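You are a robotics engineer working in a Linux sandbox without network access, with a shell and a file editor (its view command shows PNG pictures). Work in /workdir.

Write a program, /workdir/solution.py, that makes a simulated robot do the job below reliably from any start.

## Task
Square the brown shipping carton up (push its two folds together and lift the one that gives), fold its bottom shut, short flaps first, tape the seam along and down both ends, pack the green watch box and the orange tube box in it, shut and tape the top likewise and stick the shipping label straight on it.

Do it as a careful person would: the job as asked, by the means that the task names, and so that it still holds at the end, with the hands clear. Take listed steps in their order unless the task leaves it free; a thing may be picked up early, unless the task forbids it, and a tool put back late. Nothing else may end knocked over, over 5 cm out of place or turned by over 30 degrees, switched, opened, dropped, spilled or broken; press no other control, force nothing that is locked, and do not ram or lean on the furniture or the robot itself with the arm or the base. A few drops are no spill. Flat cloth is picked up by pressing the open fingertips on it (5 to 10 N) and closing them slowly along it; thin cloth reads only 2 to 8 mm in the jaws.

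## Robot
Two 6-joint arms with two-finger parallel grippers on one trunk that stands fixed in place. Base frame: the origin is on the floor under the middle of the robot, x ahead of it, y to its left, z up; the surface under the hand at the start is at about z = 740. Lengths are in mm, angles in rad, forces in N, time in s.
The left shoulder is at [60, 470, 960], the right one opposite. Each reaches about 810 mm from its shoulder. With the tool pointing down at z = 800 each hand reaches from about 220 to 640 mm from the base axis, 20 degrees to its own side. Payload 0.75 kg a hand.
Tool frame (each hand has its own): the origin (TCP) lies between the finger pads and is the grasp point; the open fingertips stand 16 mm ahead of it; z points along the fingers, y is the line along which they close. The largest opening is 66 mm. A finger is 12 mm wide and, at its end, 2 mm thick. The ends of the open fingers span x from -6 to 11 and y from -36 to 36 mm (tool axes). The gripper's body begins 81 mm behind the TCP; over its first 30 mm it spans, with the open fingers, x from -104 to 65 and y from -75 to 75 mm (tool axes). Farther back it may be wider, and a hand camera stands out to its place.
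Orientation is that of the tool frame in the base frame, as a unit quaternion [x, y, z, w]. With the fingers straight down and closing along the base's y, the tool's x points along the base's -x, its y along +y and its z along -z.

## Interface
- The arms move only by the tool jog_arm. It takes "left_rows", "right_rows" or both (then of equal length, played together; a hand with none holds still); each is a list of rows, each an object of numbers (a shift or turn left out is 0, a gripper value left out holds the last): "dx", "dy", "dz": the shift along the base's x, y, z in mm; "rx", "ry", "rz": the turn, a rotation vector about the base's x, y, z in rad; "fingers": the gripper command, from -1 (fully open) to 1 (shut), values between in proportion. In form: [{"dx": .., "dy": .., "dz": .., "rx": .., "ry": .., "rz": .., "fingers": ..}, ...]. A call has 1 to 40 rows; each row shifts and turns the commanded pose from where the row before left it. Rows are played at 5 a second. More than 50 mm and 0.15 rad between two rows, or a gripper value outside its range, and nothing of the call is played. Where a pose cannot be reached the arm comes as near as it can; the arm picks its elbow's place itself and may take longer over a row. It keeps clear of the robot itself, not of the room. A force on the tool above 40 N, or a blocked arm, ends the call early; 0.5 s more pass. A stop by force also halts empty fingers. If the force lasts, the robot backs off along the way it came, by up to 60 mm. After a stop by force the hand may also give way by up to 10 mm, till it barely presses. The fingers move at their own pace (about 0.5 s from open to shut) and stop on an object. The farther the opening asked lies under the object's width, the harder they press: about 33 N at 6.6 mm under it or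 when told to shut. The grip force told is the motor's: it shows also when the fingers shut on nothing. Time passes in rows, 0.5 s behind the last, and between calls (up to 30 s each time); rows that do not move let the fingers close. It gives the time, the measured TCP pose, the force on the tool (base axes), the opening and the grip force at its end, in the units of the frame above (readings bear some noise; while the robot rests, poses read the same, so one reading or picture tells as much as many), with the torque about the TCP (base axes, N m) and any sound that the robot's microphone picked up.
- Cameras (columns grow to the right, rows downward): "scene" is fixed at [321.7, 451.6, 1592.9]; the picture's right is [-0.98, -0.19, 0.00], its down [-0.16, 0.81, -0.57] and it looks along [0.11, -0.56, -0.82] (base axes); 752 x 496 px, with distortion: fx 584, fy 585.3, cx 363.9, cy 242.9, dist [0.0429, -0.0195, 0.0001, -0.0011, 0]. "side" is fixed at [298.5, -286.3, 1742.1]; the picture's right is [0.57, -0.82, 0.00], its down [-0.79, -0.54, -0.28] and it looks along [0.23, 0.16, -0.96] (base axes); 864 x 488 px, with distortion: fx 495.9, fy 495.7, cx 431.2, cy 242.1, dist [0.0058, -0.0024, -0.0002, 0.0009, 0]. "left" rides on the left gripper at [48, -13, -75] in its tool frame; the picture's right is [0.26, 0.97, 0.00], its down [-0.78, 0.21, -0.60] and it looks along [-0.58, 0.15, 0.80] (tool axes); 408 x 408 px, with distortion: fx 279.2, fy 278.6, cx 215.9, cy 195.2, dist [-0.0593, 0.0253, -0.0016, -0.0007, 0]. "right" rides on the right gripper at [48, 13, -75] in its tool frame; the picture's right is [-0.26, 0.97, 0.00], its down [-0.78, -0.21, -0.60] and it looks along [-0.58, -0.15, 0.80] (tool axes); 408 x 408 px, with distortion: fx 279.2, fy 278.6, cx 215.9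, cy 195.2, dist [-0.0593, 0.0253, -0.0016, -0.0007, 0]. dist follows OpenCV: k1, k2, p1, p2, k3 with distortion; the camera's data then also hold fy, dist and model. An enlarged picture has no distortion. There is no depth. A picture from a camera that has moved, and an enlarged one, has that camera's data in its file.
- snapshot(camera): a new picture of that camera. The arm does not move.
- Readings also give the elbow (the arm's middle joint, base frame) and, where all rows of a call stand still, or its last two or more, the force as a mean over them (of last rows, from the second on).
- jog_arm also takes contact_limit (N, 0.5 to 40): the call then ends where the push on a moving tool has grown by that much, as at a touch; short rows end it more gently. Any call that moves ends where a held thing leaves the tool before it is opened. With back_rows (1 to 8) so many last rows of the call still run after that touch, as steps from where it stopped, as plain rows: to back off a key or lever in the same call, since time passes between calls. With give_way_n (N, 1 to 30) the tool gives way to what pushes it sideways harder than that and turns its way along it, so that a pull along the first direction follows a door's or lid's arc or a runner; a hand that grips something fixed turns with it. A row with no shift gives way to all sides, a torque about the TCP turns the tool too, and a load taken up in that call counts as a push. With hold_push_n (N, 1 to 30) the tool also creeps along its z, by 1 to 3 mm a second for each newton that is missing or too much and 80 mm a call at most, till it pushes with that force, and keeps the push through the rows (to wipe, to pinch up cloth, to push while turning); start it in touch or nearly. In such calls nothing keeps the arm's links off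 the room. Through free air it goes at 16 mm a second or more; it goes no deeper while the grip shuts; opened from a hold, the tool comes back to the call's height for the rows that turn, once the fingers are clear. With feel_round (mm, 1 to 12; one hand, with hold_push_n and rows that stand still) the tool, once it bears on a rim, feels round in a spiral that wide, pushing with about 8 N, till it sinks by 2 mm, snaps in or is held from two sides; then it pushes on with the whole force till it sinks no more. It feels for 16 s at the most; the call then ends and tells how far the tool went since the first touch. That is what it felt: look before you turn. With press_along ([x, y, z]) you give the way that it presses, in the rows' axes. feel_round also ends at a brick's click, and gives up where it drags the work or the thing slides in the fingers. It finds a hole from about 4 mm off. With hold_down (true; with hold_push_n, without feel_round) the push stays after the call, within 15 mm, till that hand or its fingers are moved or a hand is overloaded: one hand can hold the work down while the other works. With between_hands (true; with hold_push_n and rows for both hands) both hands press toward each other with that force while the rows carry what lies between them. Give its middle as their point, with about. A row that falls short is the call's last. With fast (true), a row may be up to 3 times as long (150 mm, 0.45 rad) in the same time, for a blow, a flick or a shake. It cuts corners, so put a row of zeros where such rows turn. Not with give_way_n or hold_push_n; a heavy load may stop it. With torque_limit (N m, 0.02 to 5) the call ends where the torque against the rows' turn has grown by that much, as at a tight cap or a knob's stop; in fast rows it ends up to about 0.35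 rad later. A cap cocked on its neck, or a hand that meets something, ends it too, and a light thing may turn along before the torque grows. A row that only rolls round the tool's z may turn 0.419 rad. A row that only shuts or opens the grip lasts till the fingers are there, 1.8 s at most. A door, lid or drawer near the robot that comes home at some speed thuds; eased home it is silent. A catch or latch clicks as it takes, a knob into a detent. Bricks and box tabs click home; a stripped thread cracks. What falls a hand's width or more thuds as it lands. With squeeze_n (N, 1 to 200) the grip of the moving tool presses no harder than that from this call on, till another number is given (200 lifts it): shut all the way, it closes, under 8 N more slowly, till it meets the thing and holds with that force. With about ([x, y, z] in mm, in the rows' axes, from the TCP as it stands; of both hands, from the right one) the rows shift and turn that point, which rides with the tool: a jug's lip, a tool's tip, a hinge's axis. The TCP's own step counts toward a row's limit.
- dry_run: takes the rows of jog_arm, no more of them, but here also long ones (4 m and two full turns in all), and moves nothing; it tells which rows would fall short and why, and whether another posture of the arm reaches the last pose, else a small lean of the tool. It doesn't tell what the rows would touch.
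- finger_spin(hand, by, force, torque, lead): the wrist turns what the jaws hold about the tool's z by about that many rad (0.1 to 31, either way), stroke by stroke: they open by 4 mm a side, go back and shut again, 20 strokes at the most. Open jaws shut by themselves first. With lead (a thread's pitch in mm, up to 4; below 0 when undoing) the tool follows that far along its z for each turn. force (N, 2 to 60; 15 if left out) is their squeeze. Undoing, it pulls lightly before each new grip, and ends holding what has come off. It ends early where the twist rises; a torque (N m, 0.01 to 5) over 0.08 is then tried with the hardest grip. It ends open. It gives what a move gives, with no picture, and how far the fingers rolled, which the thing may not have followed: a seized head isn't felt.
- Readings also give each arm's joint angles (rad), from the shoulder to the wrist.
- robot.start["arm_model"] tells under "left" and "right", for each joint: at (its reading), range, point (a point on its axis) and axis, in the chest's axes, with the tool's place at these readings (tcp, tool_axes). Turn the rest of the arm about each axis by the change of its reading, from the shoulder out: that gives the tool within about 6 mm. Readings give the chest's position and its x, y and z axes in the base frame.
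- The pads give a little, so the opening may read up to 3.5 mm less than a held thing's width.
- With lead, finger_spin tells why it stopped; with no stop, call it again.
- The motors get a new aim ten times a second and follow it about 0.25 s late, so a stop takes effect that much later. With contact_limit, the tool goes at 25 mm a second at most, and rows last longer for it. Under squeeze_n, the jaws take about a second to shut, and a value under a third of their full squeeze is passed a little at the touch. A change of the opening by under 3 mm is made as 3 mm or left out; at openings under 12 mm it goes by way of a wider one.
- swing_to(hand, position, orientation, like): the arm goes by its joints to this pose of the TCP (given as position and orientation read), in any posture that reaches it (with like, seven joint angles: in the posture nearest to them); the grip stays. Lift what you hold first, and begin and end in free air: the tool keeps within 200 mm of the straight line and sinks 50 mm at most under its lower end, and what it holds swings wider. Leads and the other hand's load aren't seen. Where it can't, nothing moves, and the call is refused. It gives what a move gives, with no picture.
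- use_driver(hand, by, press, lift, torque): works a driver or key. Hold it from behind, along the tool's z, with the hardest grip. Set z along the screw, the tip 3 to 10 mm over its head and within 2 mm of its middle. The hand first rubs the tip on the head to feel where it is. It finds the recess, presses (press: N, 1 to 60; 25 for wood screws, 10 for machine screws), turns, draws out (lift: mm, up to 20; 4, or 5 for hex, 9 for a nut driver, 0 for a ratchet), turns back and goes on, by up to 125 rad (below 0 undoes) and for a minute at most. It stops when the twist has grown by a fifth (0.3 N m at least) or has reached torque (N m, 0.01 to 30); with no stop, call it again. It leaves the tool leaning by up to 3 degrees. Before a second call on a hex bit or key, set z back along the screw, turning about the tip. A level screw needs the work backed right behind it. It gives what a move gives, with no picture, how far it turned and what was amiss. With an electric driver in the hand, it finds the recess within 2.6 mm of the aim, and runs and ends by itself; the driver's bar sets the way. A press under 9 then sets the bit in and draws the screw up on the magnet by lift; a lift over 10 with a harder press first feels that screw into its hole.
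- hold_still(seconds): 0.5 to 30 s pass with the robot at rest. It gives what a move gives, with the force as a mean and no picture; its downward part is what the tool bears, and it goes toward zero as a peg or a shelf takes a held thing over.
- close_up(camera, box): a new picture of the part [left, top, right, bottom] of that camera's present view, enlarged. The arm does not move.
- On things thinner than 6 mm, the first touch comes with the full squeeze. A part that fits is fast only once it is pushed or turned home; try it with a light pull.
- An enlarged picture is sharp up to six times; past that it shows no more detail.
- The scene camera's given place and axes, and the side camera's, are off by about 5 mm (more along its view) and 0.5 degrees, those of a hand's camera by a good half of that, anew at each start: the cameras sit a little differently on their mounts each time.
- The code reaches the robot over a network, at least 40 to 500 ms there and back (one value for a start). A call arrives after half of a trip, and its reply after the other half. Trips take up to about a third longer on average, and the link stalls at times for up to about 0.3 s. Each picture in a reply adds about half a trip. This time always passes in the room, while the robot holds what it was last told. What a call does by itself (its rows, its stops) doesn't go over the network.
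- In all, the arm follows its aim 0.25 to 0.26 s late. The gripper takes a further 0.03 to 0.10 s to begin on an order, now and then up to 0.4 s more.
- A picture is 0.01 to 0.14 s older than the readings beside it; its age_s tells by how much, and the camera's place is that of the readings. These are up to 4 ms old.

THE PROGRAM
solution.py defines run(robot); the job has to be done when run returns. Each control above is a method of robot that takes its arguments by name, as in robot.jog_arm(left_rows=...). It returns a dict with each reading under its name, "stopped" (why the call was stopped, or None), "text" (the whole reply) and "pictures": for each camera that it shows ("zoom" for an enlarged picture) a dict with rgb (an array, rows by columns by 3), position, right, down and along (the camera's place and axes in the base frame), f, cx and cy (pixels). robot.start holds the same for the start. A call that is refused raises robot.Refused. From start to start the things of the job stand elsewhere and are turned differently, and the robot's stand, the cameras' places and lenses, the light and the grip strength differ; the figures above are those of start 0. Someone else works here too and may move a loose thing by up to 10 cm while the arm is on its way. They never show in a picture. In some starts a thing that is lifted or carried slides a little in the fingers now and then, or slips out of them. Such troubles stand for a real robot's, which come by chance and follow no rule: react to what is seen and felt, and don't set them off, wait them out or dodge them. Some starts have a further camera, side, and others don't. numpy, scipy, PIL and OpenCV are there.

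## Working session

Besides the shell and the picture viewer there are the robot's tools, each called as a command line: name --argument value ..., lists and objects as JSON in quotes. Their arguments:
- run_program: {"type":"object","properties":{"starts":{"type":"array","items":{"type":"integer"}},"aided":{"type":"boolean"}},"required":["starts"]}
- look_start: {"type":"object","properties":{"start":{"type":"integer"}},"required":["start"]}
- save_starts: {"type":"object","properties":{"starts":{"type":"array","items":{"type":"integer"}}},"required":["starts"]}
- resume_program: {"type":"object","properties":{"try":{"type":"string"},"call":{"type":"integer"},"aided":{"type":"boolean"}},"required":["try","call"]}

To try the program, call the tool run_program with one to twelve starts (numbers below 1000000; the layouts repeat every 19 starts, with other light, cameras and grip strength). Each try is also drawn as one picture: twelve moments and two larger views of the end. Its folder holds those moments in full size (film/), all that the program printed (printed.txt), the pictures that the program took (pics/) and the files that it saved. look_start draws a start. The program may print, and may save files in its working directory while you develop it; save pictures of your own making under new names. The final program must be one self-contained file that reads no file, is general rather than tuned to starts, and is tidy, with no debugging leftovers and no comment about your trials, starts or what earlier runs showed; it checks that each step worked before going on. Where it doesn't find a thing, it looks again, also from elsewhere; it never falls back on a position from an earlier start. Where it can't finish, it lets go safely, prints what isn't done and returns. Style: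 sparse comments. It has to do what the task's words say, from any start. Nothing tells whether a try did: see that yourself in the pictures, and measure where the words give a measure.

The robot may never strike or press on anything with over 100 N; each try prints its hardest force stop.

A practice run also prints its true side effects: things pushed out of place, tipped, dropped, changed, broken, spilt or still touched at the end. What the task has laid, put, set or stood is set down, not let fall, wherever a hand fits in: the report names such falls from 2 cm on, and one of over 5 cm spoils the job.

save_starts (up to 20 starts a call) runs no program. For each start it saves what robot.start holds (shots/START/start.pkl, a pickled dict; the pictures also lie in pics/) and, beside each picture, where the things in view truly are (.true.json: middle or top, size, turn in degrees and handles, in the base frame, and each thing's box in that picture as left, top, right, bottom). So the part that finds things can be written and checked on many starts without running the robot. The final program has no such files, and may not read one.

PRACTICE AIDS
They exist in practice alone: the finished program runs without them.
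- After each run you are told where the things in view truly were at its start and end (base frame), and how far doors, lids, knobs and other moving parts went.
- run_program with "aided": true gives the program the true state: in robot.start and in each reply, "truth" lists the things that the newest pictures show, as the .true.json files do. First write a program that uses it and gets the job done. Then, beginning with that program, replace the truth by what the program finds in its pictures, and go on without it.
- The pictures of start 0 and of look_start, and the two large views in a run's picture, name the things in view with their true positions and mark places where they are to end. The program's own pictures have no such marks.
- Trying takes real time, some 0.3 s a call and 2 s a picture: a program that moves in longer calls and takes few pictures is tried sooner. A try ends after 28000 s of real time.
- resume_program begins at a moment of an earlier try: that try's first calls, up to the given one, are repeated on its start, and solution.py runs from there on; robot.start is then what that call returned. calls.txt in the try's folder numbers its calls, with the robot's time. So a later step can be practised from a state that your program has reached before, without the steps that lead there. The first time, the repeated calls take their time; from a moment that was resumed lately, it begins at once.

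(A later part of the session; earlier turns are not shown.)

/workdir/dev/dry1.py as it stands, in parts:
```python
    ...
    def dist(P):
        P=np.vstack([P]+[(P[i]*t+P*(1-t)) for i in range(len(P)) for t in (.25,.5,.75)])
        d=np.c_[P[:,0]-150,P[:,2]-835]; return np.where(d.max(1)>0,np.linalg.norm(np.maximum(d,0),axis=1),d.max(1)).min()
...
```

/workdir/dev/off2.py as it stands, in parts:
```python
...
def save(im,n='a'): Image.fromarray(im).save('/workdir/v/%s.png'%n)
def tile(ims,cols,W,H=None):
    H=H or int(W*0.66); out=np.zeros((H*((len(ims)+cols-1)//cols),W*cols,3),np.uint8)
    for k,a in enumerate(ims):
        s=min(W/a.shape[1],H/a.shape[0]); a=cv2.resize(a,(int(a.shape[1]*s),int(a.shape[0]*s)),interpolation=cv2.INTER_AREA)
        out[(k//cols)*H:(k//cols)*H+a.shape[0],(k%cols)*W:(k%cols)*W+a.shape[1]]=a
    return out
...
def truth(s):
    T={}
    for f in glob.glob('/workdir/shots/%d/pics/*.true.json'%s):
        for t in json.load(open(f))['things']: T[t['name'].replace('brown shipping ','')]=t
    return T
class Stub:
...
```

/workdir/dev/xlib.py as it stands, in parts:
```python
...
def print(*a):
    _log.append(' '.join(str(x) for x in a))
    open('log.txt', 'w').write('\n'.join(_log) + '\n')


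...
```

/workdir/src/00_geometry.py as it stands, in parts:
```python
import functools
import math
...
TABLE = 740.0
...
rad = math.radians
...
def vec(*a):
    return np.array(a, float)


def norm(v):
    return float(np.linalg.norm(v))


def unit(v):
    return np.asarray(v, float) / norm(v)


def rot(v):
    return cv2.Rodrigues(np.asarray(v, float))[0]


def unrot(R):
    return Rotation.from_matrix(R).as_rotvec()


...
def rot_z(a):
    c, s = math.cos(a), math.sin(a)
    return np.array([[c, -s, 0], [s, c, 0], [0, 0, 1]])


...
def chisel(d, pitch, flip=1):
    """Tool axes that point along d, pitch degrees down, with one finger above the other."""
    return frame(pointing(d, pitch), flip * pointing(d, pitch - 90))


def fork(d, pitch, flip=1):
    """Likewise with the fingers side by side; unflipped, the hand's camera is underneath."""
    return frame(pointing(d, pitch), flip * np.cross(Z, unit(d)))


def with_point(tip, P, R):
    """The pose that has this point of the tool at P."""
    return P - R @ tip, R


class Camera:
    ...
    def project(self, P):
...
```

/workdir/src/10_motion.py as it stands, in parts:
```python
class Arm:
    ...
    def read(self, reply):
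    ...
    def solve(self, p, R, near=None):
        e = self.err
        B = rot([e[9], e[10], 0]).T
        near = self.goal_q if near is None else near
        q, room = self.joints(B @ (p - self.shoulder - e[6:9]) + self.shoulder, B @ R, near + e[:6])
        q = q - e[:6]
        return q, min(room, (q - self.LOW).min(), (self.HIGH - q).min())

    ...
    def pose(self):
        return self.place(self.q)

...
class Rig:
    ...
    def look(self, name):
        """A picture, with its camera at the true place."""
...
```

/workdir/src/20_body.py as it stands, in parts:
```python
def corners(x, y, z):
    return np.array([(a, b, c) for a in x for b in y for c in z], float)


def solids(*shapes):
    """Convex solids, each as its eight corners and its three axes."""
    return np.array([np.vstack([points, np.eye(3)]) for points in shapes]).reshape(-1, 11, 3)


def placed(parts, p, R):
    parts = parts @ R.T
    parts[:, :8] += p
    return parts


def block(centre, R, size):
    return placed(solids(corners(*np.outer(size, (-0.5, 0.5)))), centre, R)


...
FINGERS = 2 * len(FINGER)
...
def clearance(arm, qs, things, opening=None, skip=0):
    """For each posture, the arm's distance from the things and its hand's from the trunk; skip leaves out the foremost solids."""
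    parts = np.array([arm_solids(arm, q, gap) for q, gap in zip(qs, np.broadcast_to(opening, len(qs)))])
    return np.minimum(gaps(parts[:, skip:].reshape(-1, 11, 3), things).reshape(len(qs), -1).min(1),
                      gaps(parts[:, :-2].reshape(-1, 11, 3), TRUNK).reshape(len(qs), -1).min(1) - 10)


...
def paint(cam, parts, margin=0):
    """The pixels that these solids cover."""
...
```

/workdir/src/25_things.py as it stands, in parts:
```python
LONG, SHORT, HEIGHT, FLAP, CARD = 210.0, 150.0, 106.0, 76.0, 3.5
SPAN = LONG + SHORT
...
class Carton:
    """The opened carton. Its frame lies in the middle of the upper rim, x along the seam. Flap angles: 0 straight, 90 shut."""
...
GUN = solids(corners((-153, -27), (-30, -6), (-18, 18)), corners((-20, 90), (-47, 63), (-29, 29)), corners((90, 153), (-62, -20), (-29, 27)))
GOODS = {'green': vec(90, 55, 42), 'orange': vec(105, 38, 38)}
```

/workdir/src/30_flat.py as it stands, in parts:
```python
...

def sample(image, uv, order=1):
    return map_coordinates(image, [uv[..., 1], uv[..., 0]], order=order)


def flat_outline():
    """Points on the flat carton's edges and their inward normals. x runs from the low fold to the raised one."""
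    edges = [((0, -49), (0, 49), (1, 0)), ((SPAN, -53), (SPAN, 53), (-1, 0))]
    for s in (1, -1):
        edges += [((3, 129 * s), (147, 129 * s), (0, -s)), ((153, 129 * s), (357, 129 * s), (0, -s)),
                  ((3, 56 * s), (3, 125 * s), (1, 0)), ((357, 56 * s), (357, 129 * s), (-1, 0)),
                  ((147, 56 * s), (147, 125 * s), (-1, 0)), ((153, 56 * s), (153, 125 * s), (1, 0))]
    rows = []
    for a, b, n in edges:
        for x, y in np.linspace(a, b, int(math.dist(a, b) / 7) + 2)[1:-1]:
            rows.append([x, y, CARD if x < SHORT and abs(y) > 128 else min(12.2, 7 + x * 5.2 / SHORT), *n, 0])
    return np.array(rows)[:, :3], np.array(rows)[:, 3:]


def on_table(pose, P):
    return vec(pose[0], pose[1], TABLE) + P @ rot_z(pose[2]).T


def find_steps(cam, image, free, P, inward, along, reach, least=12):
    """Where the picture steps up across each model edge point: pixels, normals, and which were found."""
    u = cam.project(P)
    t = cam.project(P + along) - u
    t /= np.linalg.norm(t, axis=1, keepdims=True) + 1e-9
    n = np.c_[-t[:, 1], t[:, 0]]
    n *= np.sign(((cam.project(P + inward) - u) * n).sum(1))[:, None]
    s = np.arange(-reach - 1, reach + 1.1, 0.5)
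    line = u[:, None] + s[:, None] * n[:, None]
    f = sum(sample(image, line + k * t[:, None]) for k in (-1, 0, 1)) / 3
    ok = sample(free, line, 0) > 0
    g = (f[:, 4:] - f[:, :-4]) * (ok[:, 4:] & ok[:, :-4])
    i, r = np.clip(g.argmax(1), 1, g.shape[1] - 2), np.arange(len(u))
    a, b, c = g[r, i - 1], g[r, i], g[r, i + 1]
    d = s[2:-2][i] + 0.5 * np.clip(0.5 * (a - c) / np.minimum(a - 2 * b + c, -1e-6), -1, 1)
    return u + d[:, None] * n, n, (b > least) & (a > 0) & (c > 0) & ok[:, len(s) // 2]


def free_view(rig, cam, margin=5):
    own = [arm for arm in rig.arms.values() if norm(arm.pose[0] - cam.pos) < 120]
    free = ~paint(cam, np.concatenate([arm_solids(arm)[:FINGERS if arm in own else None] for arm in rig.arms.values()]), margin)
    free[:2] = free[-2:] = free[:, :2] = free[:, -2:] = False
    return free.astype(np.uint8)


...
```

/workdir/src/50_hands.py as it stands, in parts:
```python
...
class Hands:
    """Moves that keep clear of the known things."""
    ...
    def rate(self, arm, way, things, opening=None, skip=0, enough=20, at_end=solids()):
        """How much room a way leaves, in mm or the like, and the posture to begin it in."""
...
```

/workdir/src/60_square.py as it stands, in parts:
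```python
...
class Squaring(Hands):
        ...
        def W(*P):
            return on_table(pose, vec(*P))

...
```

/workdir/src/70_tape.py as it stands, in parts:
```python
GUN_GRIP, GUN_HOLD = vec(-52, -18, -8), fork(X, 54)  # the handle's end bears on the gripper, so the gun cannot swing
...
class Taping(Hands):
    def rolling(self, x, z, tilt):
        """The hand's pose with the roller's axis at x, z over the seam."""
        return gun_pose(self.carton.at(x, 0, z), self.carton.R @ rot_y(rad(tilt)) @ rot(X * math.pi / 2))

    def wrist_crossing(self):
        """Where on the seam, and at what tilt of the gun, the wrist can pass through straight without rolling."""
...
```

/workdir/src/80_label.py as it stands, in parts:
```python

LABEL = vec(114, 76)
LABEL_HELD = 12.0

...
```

```bash
cd /workdir && cat > dev/scan4.py <<'E'
exec(open('/workdir/dev/off2.py').read())
import time
H=Hands(Stub(0)); left,right=H.left,H.right
T=solids(corners((900,1000),(0,10),(0,10))); table=solids(corners((190,1100),(-900,900),(300,TABLE)))
def rooms(pose):
    ex,ey=rot_z(pose[2])[:,:2].T; W=lambda *P:on_table(pose,vec(*P))
    h=max(H.rate(left,[with_point(vec(6,0,16),W(85,-20,z),fork(rot_z(t)@ex,p)) for z in (60,10)],table,66,FINGERS)[0] for t in (0.2,0.4,0,-0.3) for p in (46,))
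    l=max(H.rate(right,[with_point(vec(0,-33,16),W(228,y,z),chisel(ey,p)) for y,z in ((-138,60),(-138,4.5),(-50,75))],T,66,FINGERS)[0] for p in (48,52))
    c,s=math.cos(rad(44)),math.sin(rad(44)); b,a=(W(205,-53-r*c,10.5+r*s) for r in (101,40))
    k=max(H.rate(right,[(b,chisel(ey,44,f)),(a,chisel(ey,44,f)),(a+150*Z,chisel(ey,44,f))],T,40,FINGERS)[0] for f in (1,-1))
    return h,l,k
t=time.time()
for yaw in (-115,-100,-90,-75,-60,-45):
    print('yaw',yaw,'   middle y = -120 ... -330')
    for x in (430,450,470,490,510):
        print('  x',x,*['%3d/%3d/%3d  '%tuple(max(-9,v) for v in rooms(vec(x-180*math.cos(rad(yaw)),y-180*math.sin(rad(yaw)),rad(yaw)))) for y in range(-120,-331,-35)])
print(time.time()-t)
E
python3 dev/scan4.py
```

```text
yaw -115    middle y = -120 ... -330
  x 430  20/ -9/ -2    20/ -9/ -2     7/ -9/ -2    -9/ -9/ -2    -9/ -9/ -2    -9/ -9/ -2    -9/ -9/ -2  
  x 450  20/ 10/ 12    14/ 10/ 12    -9/ 10/ 12    -9/ 10/ 12    -9/ 10/ 12    -9/  7/ 12    -9/ -7/ 12  
  x 470  19/ 20/ 20     3/ 20/ 20    -9/ 20/ 20    -9/ 20/ 20    -9/ 20/ 20    -9/ 16/ 20    -9/ 12/ 20  
  x 490   8/ 20/ 20    -9/ 20/ 20    -9/ 20/ 20    -9/ 20/ 20    -9/ 20/ 20    -9/ 20/ 20    -9/ 20/ 20  
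  x 510  -9/ 20/ 20    -9/ 20/ 20    -9/ 20/ 20    -9/ 20/ 20    -9/ 20/ 20    -9/ 20/ 20    -9/ 20/ 20  
yaw -100    middle y = -120 ... -330
  x 430  20/ -9/ -6    20/ -9/ -6    20/ -9/ -6    16/ -9/ -6    -9/ -9/ -6    -9/ -9/ -6    -9/ -9/ -6  
  x 450  20/ 10/  7    20/ 10/  7    20/ 10/  7     7/ 10/  7    -9/ 10/  7    -9/ 10/  7    -9/ -9/  7  
  x 470  20/ 20/ 20    20/ 20/ 20    17/ 20/ 20    -9/ 20/ 20    -9/ 20/ 20    -9/ 20/ 20    -9/ -5/ 17  
  x 490  20/ 20/ 20    20/ 20/ 20     8/ 20/ 20    -9/ 20/ 20    -9/ 20/ 20    -9/ 20/ 20    -9/ 11/ 20  
  x 510  20/ 20/ 20    15/ 20/ 20    -9/ 20/ 20    -9/ 20/ 20    -9/ 20/ 20    -9/ 20/ 20    -9/ 18/ 20  
yaw -90    middle y = -120 ... -330
  x 430  20/  0/ -2    20/  0/ -2    20/  0/ -2    20/  0/ -2     5/  0/ -2    -9/ -9/ -2    -9/ -9/ -9  
  x 450  20/ 20/ 11    20/ 15/ 11    20/ 20/ 11    17/ 20/ 11    -9/ 12/ 11    -9/ -9/  0    -9/ -9/ -9  
  x 470  20/ 20/ 20    20/ 20/ 20    20/ 20/ 20    11/ 20/ 20    -9/ 14/ 20    -9/  1/  0    -9/ -9/ -9  
  x 490  20/ 20/ 20    20/ 20/ 20    20/ 20/ 20     1/ 20/ 20    -9/ 16/ 20    -9/  8/  2    -9/  0/ -2  
  x 510  20/ 20/ 20    20/ 20/ 20    13/ 20/ 20    -9/ 20/ 20    -9/ 13/ 20    -9/  5/ 19    -9/ -9/ 14  
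yaw -75    middle y = -120 ... -330
  x 430  20/ 12/  2    20/ 11/  2    20/  5/  2    16/ -9/ -9     8/ -9/ -9    -9/ -9/ -9    -9/ -9/ -9  
  x 450  20/ 18/ 17    20/ 10/ 17    20/  3/ 17    19/ -9/ -9     0/ -9/ -9    -9/ -9/ -9    -9/ -9/ -9  
  x 470  20/ 13/ 20    20/  7/ 20    20/ -9/ 18    16/ -9/  3    -9/ -9/ -9    -9/ -9/ -9    -9/ -9/ -9  
  x 490  20/ 12/ 20    20/  4/ 20    20/ -9/ 13     8/ -9/  5    -9/ -9/ -9    -9/ -9/ -9    -9/ -9/ -9  
  x 510  20/ 10/ 20    20/  1/ 16    16/ -9/  8    -9/ -9/  0    -9/ -9/ -9    -9/ -9/ -9    -9/ -9/ -9  
yaw -60    middle y = -120 ... -330
  x 430  15/ -9/  0    20/ -9/ -9    20/ -9/ -9    20/ -9/ -9     5/ -9/ -9    -9/ -3/ -9    -9/  2/ -9  
  x 450  12/ -9/ -9    20/ -9/ -9    20/ -9/ -9    18/ -9/ -9    -9/ -9/ -9    -9/  0/ -9    -9/ 11/ -4  
  x 470  13/ -9/ -9    20/ -9/ -9    20/ -9/ -9    15/ -9/ -9    -9/ -9/ -9    -9/  0/  1    -9/ 10/ 15  
  x 490  19/ -9/ -9    20/ -9/ -9    20/ -9/ -9     8/ -9/ -9    -9/ -9/ -9    -9/ -9/  2    -9/  9/ 17  
  x 510  20/ -9/ -9    20/ -9/ -9    15/ -9/ -9    -9/ -9/ -9    -9/ -9/ -9    -9/ -9/  4    -9/  9/ 16  
yaw -45    middle y = -120 ... -330
  x 430  20/ -9/ -9    20/ -9/ -9    20/ -9/  2    13/  9/ 17    -9/ 19/ 20    -9/ 20/ 20    -9/ 20/ 20  
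  x 450  20/ -9/ -9    20/ -9/ -9    20/  1/  6    15/ 10/ 18    -9/ 20/ 20    -9/ 20/ 20    -9/ 20/ 20  
  x 470  20/ -9/ -9    20/ -9/ -9    20/  3/  8     9/ 12/ 19    -9/ 20/ 20    -9/ 20/ 20    -9/ 20/ 20  
  x 490  20/ -9/ -9    20/ -9/ -9    19/  6/  9     0/ 14/ 20    -9/ 20/ 20    -9/ 20/ 20    -9/ 20/ 20  
  x 510  20/ -9/ -9    20/  2/  1    15/  9/ 11    -9/ 17/ 20    -9/ 20/ 20    -9/ 20/ 20    -9/ 20/ 20  
2.253920316696167
```

```bash
cd /workdir && cat > dev/scan5.py <<'E'
exec(open('/workdir/dev/off2.py').read())
class J(Taping): pass
H=J(Stub(0)); left,right=H.left,H.right
right.held = placed(GUN, -GUN_HOLD.T @ GUN_GRIP, GUN_HOLD.T)
table=solids(corners((190,1100),(-900,900),(300,TABLE)))
for z in (922,848):
  for yaw in (-6,0,6):
    print('z',z,'yaw',yaw,'y=-55..-175')
    for x in (350,375,400,425):
        out=[]
        for y in range(-55,-176,-30):
            H.carton=Carton(vec(x,y,z),rot_z(rad(yaw)))
            try: cost,cross,tilt,beyond=H.wrist_crossing()
            except Trouble: out.append('      none       '); continue
            end=116.5
            w1=[H.rolling(*s) for s in ((end+28,-52,80),(end,-52,80),(end,12,79),(70,12,np.interp(70,(cross,end),(tilt+8,72))),(cross,12,tilt+8))]
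            w2=[H.rolling(*s) for s in ((cross,12,tilt-8),(-100,12,28),(-end-4,0,28),(-end,-52,28),(-end-28,-60,28))]
            r=[]
            for w,q in ((w1,vec(0.8,0.3,1.5,1,1,1.5)),(w2,beyond)):
                qs=[];m=9
                for (p0,R0),(p1,R1) in zip(w,w[1:]):
                    for t in np.linspace(0,1,4):
                        q,room=right.solve(p0+t*(p1-p0),rot(t*unrot(R1@R0.T))@R0,q); qs.append(q); m=min(m,150*room)
                r+=[min(m,clearance(right,qs,table,22).min(),99), min(abs(q[4]) for q in qs)*100]
            out.append('%4d %2d c%2d %3d/%2d %3d/%2d |'%(cross,tilt,cost*100,*r))
        print('  x',x,*out)
E
python3 dev/scan5.py
```

```text
z 922 yaw -6 y=-55..-175
  x 350   70 44 c118   9/26   9/24 |   70 41 c97   9/20   9/28 |   70 41 c59   9/22   9/24 |   70 41 c34   9/27   9/19 |   65 38 c 5   9/24   9/23 |
  x 375   70 41 c84   9/22   9/24 |   70 41 c46   9/23   9/22 |   70 41 c15   9/26   9/18 |   55 38 c 9   9/20   9/26 |   40 38 c 6   9/24   9/24 |
  x 400   70 41 c49   9/24   9/19 |   70 38 c 7   9/18   9/25 |   50 38 c 8   9/18   9/26 |   35 38 c10   9/20   9/25 |   20 38 c 5   9/24   9/23 |
  x 425   70 38 c 5   9/20   9/22 |   50 38 c10   9/19   9/24 |   25 38 c11   9/18   9/26 |   10 38 c 8   9/20   9/26 |   -5 38 c 1   9/24   9/24 |
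z 922 yaw 0 y=-55..-175
  x 350   70 41 c19   9/25   9/18 |   60 38 c 9   9/19   9/26 |   45 38 c 5   9/20   9/26 |   35 38 c 3   9/25   9/23 |   25 35 c10   9/22 -11/29 |
  x 375   50 38 c 9   9/18   9/25 |   35 38 c 9   9/19   9/26 |   20 38 c 5   9/20   9/26 |   10 38 c 3   9/25   9/23 |    0 35 c10   9/22 -16/29 |
  x 400   25 38 c 9   9/18   9/25 |   10 38 c 9   9/19   9/26 |   -5 38 c 5   9/20   9/26 |  -15 38 c 3   9/25   9/23 |  -25 35 c10   9/22 -16/29 |
  x 425    0 38 c 9   9/18   9/25 |  -15 38 c 9   9/19   9/26 |  -30 38 c 5   9/20   9/26 |  -40 38 c 3   9/25   9/23 |  -50 35 c10   9/22 -16/29 |
z 922 yaw 6 y=-55..-175
  x 350   15 38 c 9   9/18   9/26 |    5 38 c 6   9/21   9/26 |    0 38 c 7   9/25   0/22 |   -5 35 c 9   9/23 -19/28 |  -10 32 c10   9/23 -29/32 |
  x 375  -10 38 c 8   9/19   9/26 |  -20 38 c 5   9/21   9/25 |  -30 38 c 9   9/25   0/23 |  -30 35 c 9   9/24 -19/27 |  -35 32 c 7   9/25 -29/31 |
  x 400  -35 38 c10   9/19   9/26 |  -45 38 c 6   9/21   9/25 |  -55 38 c 8   9/26   0/23 |  -55 35 c 9   9/25 -19/26 |  -60 32 c 4   9/26 -29/30 |
  x 425  -60 38 c12 -17/19   9/26 |  -70 38 c 7   8/22   9/25 |  -80 38 c 8   9/26   0/22 |  -85 35 c 9   9/25 -19/27 |  -85 32 c 3   9/27 -29/24 |
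z 848 yaw -6 y=-55..-175
  x 350   50 53 c 6   9/23 -36/18 |   30 53 c 3   9/22 -36/20 |   10 53 c 4   9/22 -36/22 |    0 53 c 6   9/26 -36/21 |   -5 50 c 6   9/23 -36/27 |
  x 375   25 53 c 9   9/23 -24/18 |    5 53 c 2   9/22 -24/20 |  -10 53 c 3   9/23 -24/21 |  -25 53 c 7   9/25 -24/22 |  -30 50 c 7   9/23 -24/28 |
  x 400    5 53 c 7   9/24 -12/17 |  -20 53 c 4   9/22 -12/21 |  -35 53 c 1   9/23 -12/22 |  -50 53 c 7   9/25 -12/22 |  -55 50 c 7   9/22 -12/28 |
  x 425  -20 53 c10   9/24  -3/17 |  -40 53 c 4   9/22  -3/20 |  -60 53 c 2   9/22  -3/22 |  -70 53 c 7   9/25  -3/21 |  -80 50 c 7   9/21  -3/29 |
z 848 yaw 0 y=-55..-175
  x 350  -15 53 c 5   9/21 -35/21 |  -25 53 c 2   9/23 -35/22 |  -35 53 c 6   9/25 -35/21 |  -40 50 c 9   9/22 -35/29 |  -40 50 c10   9/31 -35/23 |
  x 375  -40 53 c 5   9/21 -23/21 |  -50 53 c 2   9/23 -23/22 |  -60 53 c 6   9/25 -23/21 |  -65 50 c 9   9/22 -23/29 |  -65 50 c10   9/31 -23/23 |
  x 400  -65 53 c 5   9/21 -11/21 |  -75 53 c 2   9/23 -11/22 |  -85 53 c 6   9/25 -11/21 |  -90 50 c 9   9/22 -11/29 |  -90 50 c10   9/31 -17/23 |
  x 425  -90 53 c 5   9/21  -3/21 |  -95 53 c13   9/24  -3/20 |  -95 50 c33   9/21  -3/27 |  -95 50 c47   9/28  -3/22 |  -95 47 c50   9/28 -17/27 |
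z 848 yaw 6 y=-55..-175
  x 350  -70 53 c 3   9/22 -36/22 |  -75 53 c 7   9/26 -36/21 |  -75 50 c 6   9/23 -36/28 |  -70 47 c14   9/23 -36/33 |  -65 47 c15   9/35 -59/24 |
  x 375  -95 53 c 2   9/23 -24/22 |  -95 53 c15   9/27 -24/19 |  -95 50 c10   9/25 -24/26 |  -95 47 c12   9/24 -29/32 |  -90 44 c12   9/27 -59/36 |
  x 400  -95 50 c49   9/21 -12/25 |  -95 50 c62   9/26 -12/23 |  -95 47 c70   9/25 -12/29 |  -95 44 c77   9/24 -29/34 |  -95 44 c73   9/35 -59/26 |
  x 425  -95 50 c96   9/28  -3/22 |  -95 47 c106   9/26  -3/29 |  -95 47 c125   9/32  -3/26 |  -95 44 c127   9/34 -29/30 |  -95 41 c133   9/37 -59/33 |
```

```bash
cd /workdir && cat > src/28_sight.py <<'E'


def sample(image, uv, order=1):
    return map_coordinates(image, [uv[..., 1], uv[..., 0]], order=order)


def ramp(value, low, high):
    return np.clip((value - low) / (high - low), 0, 1)


def on_table(pose, P):
    """Points of a thing that lies at pose (x, y, yaw); pose may be a stack of poses."""
    pose, P = np.asarray(pose, float), np.asarray(P, float)
    x, y, yaw = np.moveaxis(pose, -1, 0)[(..., *[None] * (P.ndim - 1))]
    c, s = np.cos(yaw), np.sin(yaw)
    return np.stack([x + c * P[..., 0] - s * P[..., 1], y + s * P[..., 0] + c * P[..., 1], TABLE + P[..., 2] + 0 * x], -1)


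def raw_tones(cam):
    L = np.log(cv2.GaussianBlur(cam.rgb.astype(np.float32), (0, 0), 0.7) + 4)
    return np.dstack([L[..., 0] - L[..., 2], L[..., 1] - (L[..., 0] + L[..., 2]) / 2, L.mean(2)])


def table_tone(cam, free):
    uv = cam.project(corners(range(300, 620, 10), range(-600, 300, 10), (TABLE,)))
    u, v = uv[sample(free, uv, 0) > 0].round().astype(int).T
    tones = raw_tones(cam)[v, u]
    return np.median(tones[tones[:, 0] < np.percentile(tones[:, 0], 15) + 0.15], 0) if len(u) > 150 else None


class View:
    """A picture's colours against the table's grey, each from 0 to 1, and its edges."""

    def __init__(self, cam, free, grey):
        self.cam, self.free = cam, free
        self.tones = tones = (raw_tones(cam) - grey).astype(np.float32)
        warm, green, light = np.moveaxis(tones, 2, 0)
        lit, pale = ramp(light, -2.2, -1.6), ramp(warm, 0.36, 0.24) * ramp(green, 0.2, 0.1)
        self.colours = {'brown': ramp(warm, 0.24, 0.4) * ramp(green, -0.2, -0.1) * ramp(green, 0.4, 0.3) * lit,
                        'orange': ramp(warm, 0.8, 1.0) * ramp(green, -0.25, -0.15) * lit,
                        'red': ramp(warm, 0.6, 0.9) * ramp(green, -0.2, -0.3) * lit,
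                        'green': ramp(green - 0.25 * warm, 0.15, 0.3) * lit,
                        'white': ramp(light, -0.1, 0.25) * pale,
                        'dark': ramp(light, -0.35, -0.7) * pale}
        self.colours['card'] = self.colours['brown'] * (1 - self.colours['orange'])
        gx, gy = (cv2.Sobel(tones * np.float32([1.5, 2.5, 1]), -1, *d, scale=1 / 8) for d in ((1, 0), (0, 1)))
        self.tensor = [(a * b).sum(2) for a, b in ((gx, gx), (gx, gy), (gy, gy))]

    def without(self, parts):
        view = copy.copy(self)
        view.free = self.free * ~paint(self.cam, parts, 2)
        return view

    def likeness(self, weights):
        return (weights.get('else', 0) + sum(w * self.colours[name] for name, w in weights.items() if name != 'else')) * self.free

    def contrast(self, P, along):
        """How clear an edge runs through each point, from 0 to 1, and whether the point shows."""
        uv = self.cam.project(P)
        t = self.cam.project(P + along) - uv
        xx, xy, yy = (sample(image, uv) for image in self.tensor)
        square = (t ** 2).sum(-1) + 1e-9
        across = (xx * t[..., 1] ** 2 - 2 * xy * t[..., 0] * t[..., 1] + yy * t[..., 0] ** 2) / square
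        strength = np.sqrt(np.maximum(0, across - 2 * (xx + yy - across)))
        return strength / (strength + 0.06), sample(self.free, uv, 0)


def lines(ends, step=7):
    """Points along these lines, and their directions."""
    rows = [np.r_[p, unit(np.subtract(b, a))] for a, b in ends for p in np.linspace(a, b, int(math.dist(a, b) / step) + 2)[1:-1]]
    return np.array(rows)


def block_edges(parts, step=7):
    return lines([(P[i], P[i | k]) for P in parts[:, :8] for k in (1, 2, 4) for i in range(8) if not i & k and norm(P[i] - P[i | k]) > 10], step)


def circle(x, y, z, radius, count):
    return np.array([(x + radius * math.cos(a), y + radius * math.sin(a), z, -math.sin(a), math.cos(a), 0) for a in np.arange(count) * 2 * math.pi / count])


def hidden(eye, P, parts):
    """Which points lie behind these blocks."""
    axes = parts[:, 8:]
    spans = axes @ parts[:, :8].transpose(0, 2, 1)
    start, run = np.einsum('kij,nj->nki', axes, P), np.einsum('kij,nj->nki', axes, eye - P) + 1e-9
    t = np.stack([(spans.min(2) + 0.6 - start) / run, (spans.max(2) - 0.6 - start) / run])
    return (np.maximum(t.min(0).max(2), 0) < t.max(0).min(2)).any(1)


def poses_round(pose, step, turn, n, turns=None):
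    turns = n if turns is None else turns
    return pose + corners(*[np.arange(-k, k + 1) * d for k, d in ((n, step), (n, step), (turns, turn))])


class Model:
    """A thing's look. patches: (points, weights of the colours there); edges: points and directions; body: blocks that hide its edges."""

    def __init__(self, patches, edges, body=solids()):
        self.patches, self.edges, self.body = patches, edges, body
        self.radius = np.linalg.norm(edges[:, :2], axis=1).max()

    def colour_score(self, views, poses, thin=1):
        total = 0
        for P, weights in self.patches:
            P = P[::thin]
            for view in views:
                image = view.likeness(weights)
                total += np.concatenate([sample(image, view.cam.project(on_table(some, P)), int(thin == 1)).mean(1)
                                         for some in np.array_split(poses, len(poses) // 4000 + 1)])
        return total

    def edge_score(self, views, poses):
        """The edges' clearness, summed over the views, and how much of them shows."""
        total, shown = 0, 0
        for view in views:
            middle = poses[len(poses) // 2]
            E = self.edges[~hidden(rot_z(-middle[2]) @ (view.cam.pos - on_table(middle, 0 * Z)), self.edges[:, :3], self.body)]
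            P = on_table(poses, E[:, :3])
            clear, free = view.contrast(P, on_table(poses, E[:, :3] + E[:, 3:]) - P)
            total, shown = total + ((clear - 0.15) * free).mean(1), shown + free.mean(1)
        return total, shown

    def search(self, views, low, high, step, yaws):
        """The likeliest few poses in a region, by colour alone."""
        poses = corners(np.arange(low[0], high[0], step), np.arange(low[1], high[1], step), yaws)
        score, found = self.colour_score(views, poses, 3), []
        for _ in range(3):
            found.append(poses[score.argmax()])
            score[np.linalg.norm((poses - found[-1]) * (1, 1, self.radius), axis=1) < 3 * step] = -9
        return found

    def fit(self, views, guesses, reach=12.0):
        """The best pose near the guesses, the clearness of its edges there and how much of them shows."""
        fits = []
        for pose in guesses:
            step = reach / 3
            while step > 0.2:
                poses = poses_round(pose, step, step / self.radius, 3 if step > 1.2 else 1)
                edges, shown = self.edge_score(views, poses) if step < 5 else (0, 0)
                score = self.colour_score(views, poses) + 2 * edges
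                pose, step = poses[score.argmax()], step / 2
            fits.append((score.max(), pose, edges[score.argmax()] / max(shown[score.argmax()], 0.01), shown[score.argmax()]))
        return max(fits, key=lambda fit: fit[0])[1:]


def grid(x, y, z, step):
    return corners(*[np.linspace(a, b, max(2, round((b - a) / step) + 1)) for a, b in (x, y)], (z,))


def ring(x, y, z, step=20):
    P = corners(x, y, (z,))[[0, 1, 3, 2, 0]]
    return lines(zip(P, P[1:]), step)


def box_model(name, size, floor):
    half, body = size / 2 - 3, block((floor + size[2] / 2) * Z, np.eye(3), size)
    x, y = (-half[0], half[0]), (-half[1], half[1])
    inside = np.vstack([grid(x, y, floor + size[2], 9), ring(x, y, floor + 3, 14)[:, :3]])
    outside = ring(np.add(x, (-30, 30)), np.add(y, (-30, 30)), floor + size[2] / 2)[:, :3]
    return Model([(inside, {name: 1.5, 'white': 0.7, 'card': -0.3, 'else': -0.5}), (outside, {name: -1})], block_edges(body, 5), body)


def gun_model():
    handle = solids(corners((-153, -27), (-29, -7), (11, 47)))
    return Model([(circle(35, 8, 58, 24, 18)[:, :3], {'red': 2, 'else': -1}), (circle(35, 8, 54, 48, 18)[:, :3], {'orange': 1, 'else': -0.5}),
                  (grid((-148, -60), (-25, -11), 47, 8), {'red': 2, 'else': -1})],
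                 np.vstack([circle(35, 8, 54, 54.5, 30), circle(35, 8, 58, 38, 20), block_edges(handle)]), handle)


def label_model():
    x, y = np.outer(LABEL / 2, (-1, 1))
    return Model([(grid(x * 0.9, y * 0.9, FEEDER[2], 12), {'white': 1.5, 'else': -0.5}),
                  (corners(range(-25, 80, 8), (-52, -45, 45, 52), (FEEDER[2],)), {'dark': 2, 'else': -1})], ring(x, y, FEEDER[2], 5))


def board_model():
    x, y = np.outer(BOARD[:2] / 2, (-1, 1))
    return Model([(grid(x * 0.94, y * 0.94, BOARD[2], 20), {'card': 2, 'else': -1}), (ring(x * 1.1, y * 1.1, 0)[:, :3], {'card': -1})], ring(x, y, BOARD[2]))


def flat_model():
    E, N = flat_outline()
    return Model([(grid((-172, 172), (-118, 118), 9, 35), {'card': 2, 'else': -1}), (ring((-190, 190), (-139, 139), 5, 30)[:, :3], {'card': -1})],
                 np.c_[E, np.cross(N, Z)])
E
python3 - <<'E'
s=open('/workdir/src/30_flat.py').read()
a=s.index("def sample("); b=s.index("def flat_outline")
s=s[:a]+s[b:]
a=s.index("def on_table("); b=s.index("def find_steps")
s=s[:a]+s[b:]
s=s.replace("rows.append([x, y, CARD","rows.append([x - SPAN / 2, y, CARD").replace("x runs from the low fold to the raised one.","x runs from the low fold to the raised one, 0 in the middle.")
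open('/workdir/src/30_flat.py','w').write(s)
s=open('/workdir/src/00_geometry.py').read().replace("import functools","import copy\nimport functools")
open('/workdir/src/00_geometry.py','w').write(s)
s=open('/workdir/src/25_things.py').read()+"LABEL, FEEDER, BOARD = vec(114, 76), vec(118, 120, 75), vec(190, 160, 9)\n"
open('/workdir/src/25_things.py','w').write(s)
s=open('/workdir/src/80_label.py').read().replace("LABEL = vec(114, 76)\n","")
open('/workdir/src/80_label.py','w').write(s)
E
cat > dev/vis1.py <<'E'
exec(open('/workdir/dev/off2.py').read())
import time
def true_pose(T,n,dy=0):
    return vec(*T[n]['centre'][:2],rad(T[n]['yaw']+dy)) if n in T and 'yaw' in T[n] else None
def draw(im,cam,m,pose,col):
    for u in cam.project(on_table(pose,m.edges[:,:3])): cv2.circle(im,(int(round(u[0]*4)),int(round(u[1]*4))),3,col,-1,cv2.LINE_AA,2)
if __name__=='__main__':
  ims=[]
  for s in range(19):
    T=truth(s); rig=Rig(Stub(s)); cam=rig.fixed['scene']; free=free_view(rig,cam); V=[View(cam,free,table_tone(cam,free))]; t=time.time(); out=[]; im=cam.rgb.copy()
    tf=true_pose(T,'carton')
    if tf is not None: tf[:2]+=75*rot_z(tf[2])[:2,0]
    for name,m,lo,hi,step,yaws,tp,sym in (('flat',flat_model(),(300,-480),(600,100),20,np.radians(np.arange(0,180,8)),tf,360),('gun',gun_model(),(280,-750),(620,-200),12,np.radians(np.arange(-40,41,8)),true_pose(T,'red tape gun'),360),
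        ('green',box_model('green',GOODS['green'],9),(220,-150),(600,420),12,np.radians(np.arange(0,180,15)),true_pose(T,'green watch box'),180),('orange',box_model('orange',GOODS['orange'],9),(220,-150),(600,420),12,np.radians(np.arange(0,180,15)),true_pose(T,'orange tube box'),180),
        ('label',label_model(),(440,-150),(700,350),10,np.radians(np.arange(-48,49,8)),true_pose(T,'shipping label',90),360),('board',board_model(),(280,-50),(520,350),15,np.radians(np.arange(-40,41,8)),true_pose(T,'order board',90),360)):
        g=m.search(V,lo,hi,step,yaws)
        if name=='flat': g=[g[0],g[0]+(0,0,math.pi)]
        pose,clear,shown=m.fit(V,g,step); draw(im,cam,m,pose,(0,255,255))
        if name=='flat': V=[V[0].without(block(on_table(pose,5*Z),rot_z(pose[2]),(365,262,10)))]
        out.append('%s %s c%.2f s%.1f |'%(name[:3],'   ?   ' if tp is None else '%3.0f %3.0f'%(norm(pose[:2]-tp[:2]),(np.degrees(pose[2]-tp[2])+sym/2)%sym-sym/2),clear,shown))
    print('%2d'%s,*out,'%.1fs'%(time.time()-t)); ims.append(im)
  save(tile([ims[i] for i in (0,3,6,7,8,12)],3,660))
E
python3 dev/vis1.py
```

```text
 0 fla   4  -1 c0.61 s0.6 | gun    ?    c0.66 s0.7 | gre  10   1 c0.41 s1.0 | ora  59 -76 c0.18 s0.6 | lab   4  -0 c0.65 s1.0 | boa  11   2 c0.24 s1.0 | 0.5s
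 1 fla   8   1 c0.57 s0.8 | gun  12   1 c0.64 s0.9 | gre 303 -40 c0.15 s1.0 | ora 258 -32 c0.04 s0.8 | lab  10   0 c0.70 s0.6 | boa  48   6 c0.28 s0.1 | 0.5s
 2 fla   2  -0 c0.61 s1.0 | gun    ?    c0.68 s0.4 | gre 217  55 c0.24 s1.0 | ora  40   2 c0.43 s1.0 | lab   6   1 c0.66 s1.0 | boa   6  -5 c0.58 s0.5 | 0.5s
 3 fla   6   0 c0.62 s1.0 | gun    ?    c0.73 s0.3 | gre  28  70 c0.27 s0.7 | ora  39   3 c0.29 s1.0 | lab  13   1 c0.64 s1.0 | boa   7   2 c0.55 s0.7 | 0.5s
 4 fla   5   0 c0.67 s0.7 | gun    ?    c0.71 s0.6 | gre 278 -34 c0.23 s1.0 | ora 197 -33 c0.62 s0.1 | lab  48   5 c0.16 s0.5 | boa    ?    c0.55 s0.4 | 0.5s
 5 fla  20  -1 c0.62 s0.9 | gun    ?    c0.70 s0.6 | gre 276  -7 c0.28 s0.9 | ora 174  84 c0.19 s0.8 | lab  26  -0 c0.66 s0.9 | boa 307  -6 c0.07 s0.0 | 0.5s
 6 fla  11  -0 c0.59 s0.9 | gun    ?    c0.00 s0.0 | gre   4  -7 c0.38 s1.0 | ora  27 -10 c0.19 s1.0 | lab  11   0 c0.62 s1.0 | boa   6   2 c0.41 s1.0 | 0.5s
 7 fla  21   0 c0.60 s1.0 | gun    ?    c0.62 s1.0 | gre 291 -65 c0.19 s1.0 | ora  11 -33 c0.29 s1.0 | lab  16  -1 c0.37 s1.0 | boa  36   5 c0.48 s1.0 | 0.5s
 8 fla    ?    c0.66 s1.0 | gun  15  -1 c0.61 s1.0 | gre   4   0 c0.62 s1.0 | ora 142   4 c0.19 s1.0 | lab   5  -0 c0.70 s1.0 | boa    ?    c0.49 s1.0 | 0.5s
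 9 fla   5  -0 c0.67 s1.0 | gun    ?    c0.63 s0.3 | gre  36  -0 c0.42 s1.0 | ora 107  84 c0.33 s1.0 | lab   6  -0 c0.66 s1.0 | boa   8   6 c0.64 s0.6 | 0.5s
10 fla  16  -0 c0.65 s1.0 | gun    ?    c0.68 s1.0 | gre 288 -67 c-0.09 s0.3 | ora 223   8 c-0.10 s0.3 | lab  18   0 c0.70 s0.7 | boa  47  -5 c0.62 s0.1 | 0.6s
11 fla  21  -0 c0.67 s0.7 | gun    ?    c0.69 s0.6 | gre  97 -61 c0.10 s0.5 | ora 205  -5 c0.08 s0.6 | lab   9   4 c0.57 s0.4 | boa 234 -41 c0.00 s0.0 | 0.5s
12 fla  12   0 c0.59 s1.0 | gun    ?    c0.66 s0.2 | gre  18  -6 c0.41 s1.0 | ora  24  -1 c0.62 s1.0 | lab  25   0 c0.60 s1.0 | boa  17  -0 c0.52 s1.0 | 0.5s
13 fla   2  -1 c0.64 s1.0 | gun    ?    c0.71 s0.3 | gre 320  10 c0.20 s1.0 | ora 166  19 c0.19 s1.0 | lab   6   0 c0.65 s1.0 | boa   8   1 c0.46 s0.9 | 0.5s
14 fla   9   1 c0.64 s1.0 | gun    ?    c0.71 s0.8 | gre 133  64 c0.54 s0.2 | ora  33 -16 c0.35 s0.6 | lab  21   6 c0.56 s0.4 | boa   5   9 c0.70 s0.1 | 0.6s
15 fla   4   0 c0.67 s1.0 | gun    ?    c0.71 s0.5 | gre 233  47 c0.21 s0.1 | ora 175  86 c0.11 s0.3 | lab  20   6 c0.44 s0.4 | boa  12   2 c0.75 s0.2 | 0.5s
16 fla   4  -0 c0.64 s0.4 | gun   2   0 c0.66 s0.9 | gre   6   1 c0.63 s1.0 | ora   8  -1 c0.64 s1.0 | lab  65 -26 c0.17 s0.8 | boa   8   1 c0.56 s1.0 | 0.5s
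17 fla  13  -0 c0.59 s1.0 | gun    ?    c0.68 s0.7 | gre 292  49 c0.16 s0.6 | ora  42   3 c0.37 s1.0 | lab  16   1 c0.69 s1.0 | boa  25 -27 c0.52 s0.3 | 0.6s
18 fla  10   1 c0.68 s0.8 | gun    ?    c0.70 s0.7 | gre  28  -1 c0.50 s1.0 | ora  26  -5 c0.50 s0.8 | lab 178  58 c-0.02 s0.9 | boa  70 -14 c0.44 s0.3 | 0.6s
```

View /workdir/v/a.png

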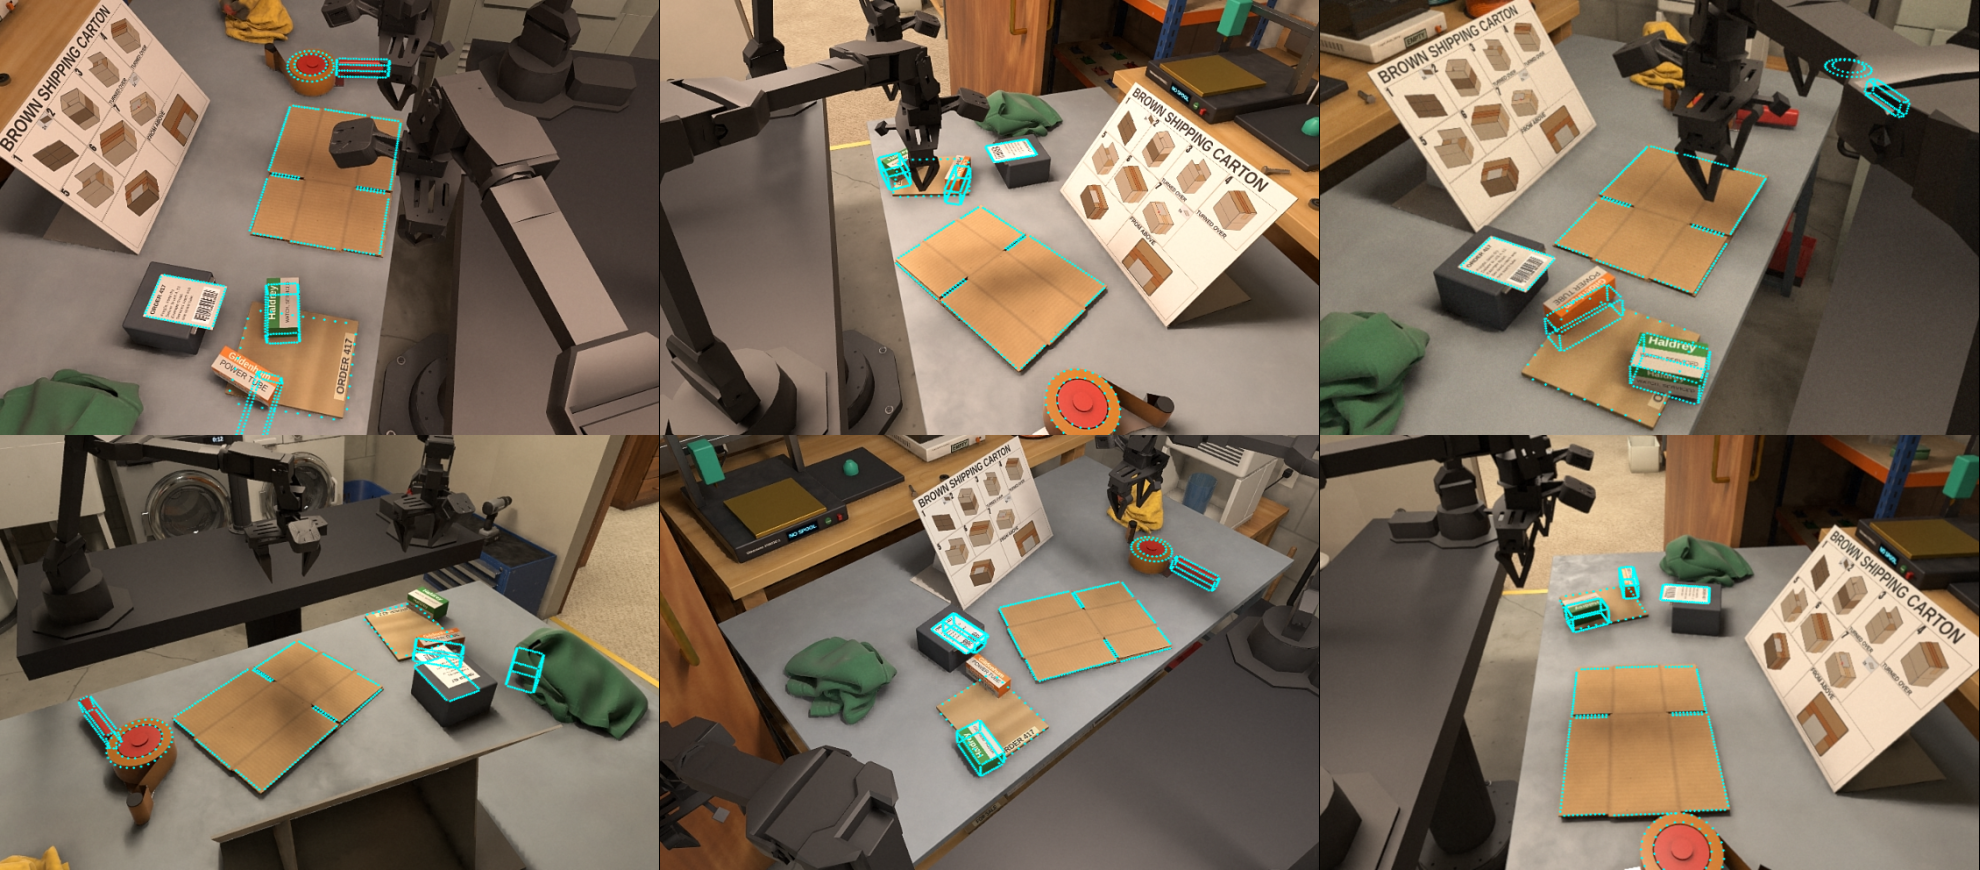

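```bash
cd /workdir && python3 - <<'E'
exec(open('/workdir/dev/off2.py').read())
ims=[]
for s in (2,5,7,9,10,16):
    cam=Camera(start(s)['pictures']['left']); ims.append(cam.rgb)
for s,n in ((8,'side'),(16,'side'),(0,'side'),(6,'side'),(12,'side'),(4,'side')):
    cam=Camera(start(s)['pictures'][n]); T=truth(s); u=cam.project((vec(*T['green watch box']['centre'])+T['orange tube box']['centre'])/2).astype(int); a=cam.rgb[max(0,u[1]-70):u[1]+70,max(0,u[0]-70):u[0]+70]; ims.append(cv2.resize(a,(330,330),interpolation=cv2.INTER_CUBIC))
save(tile(ims,6,330,330))
E
```

```text
(no output)
```

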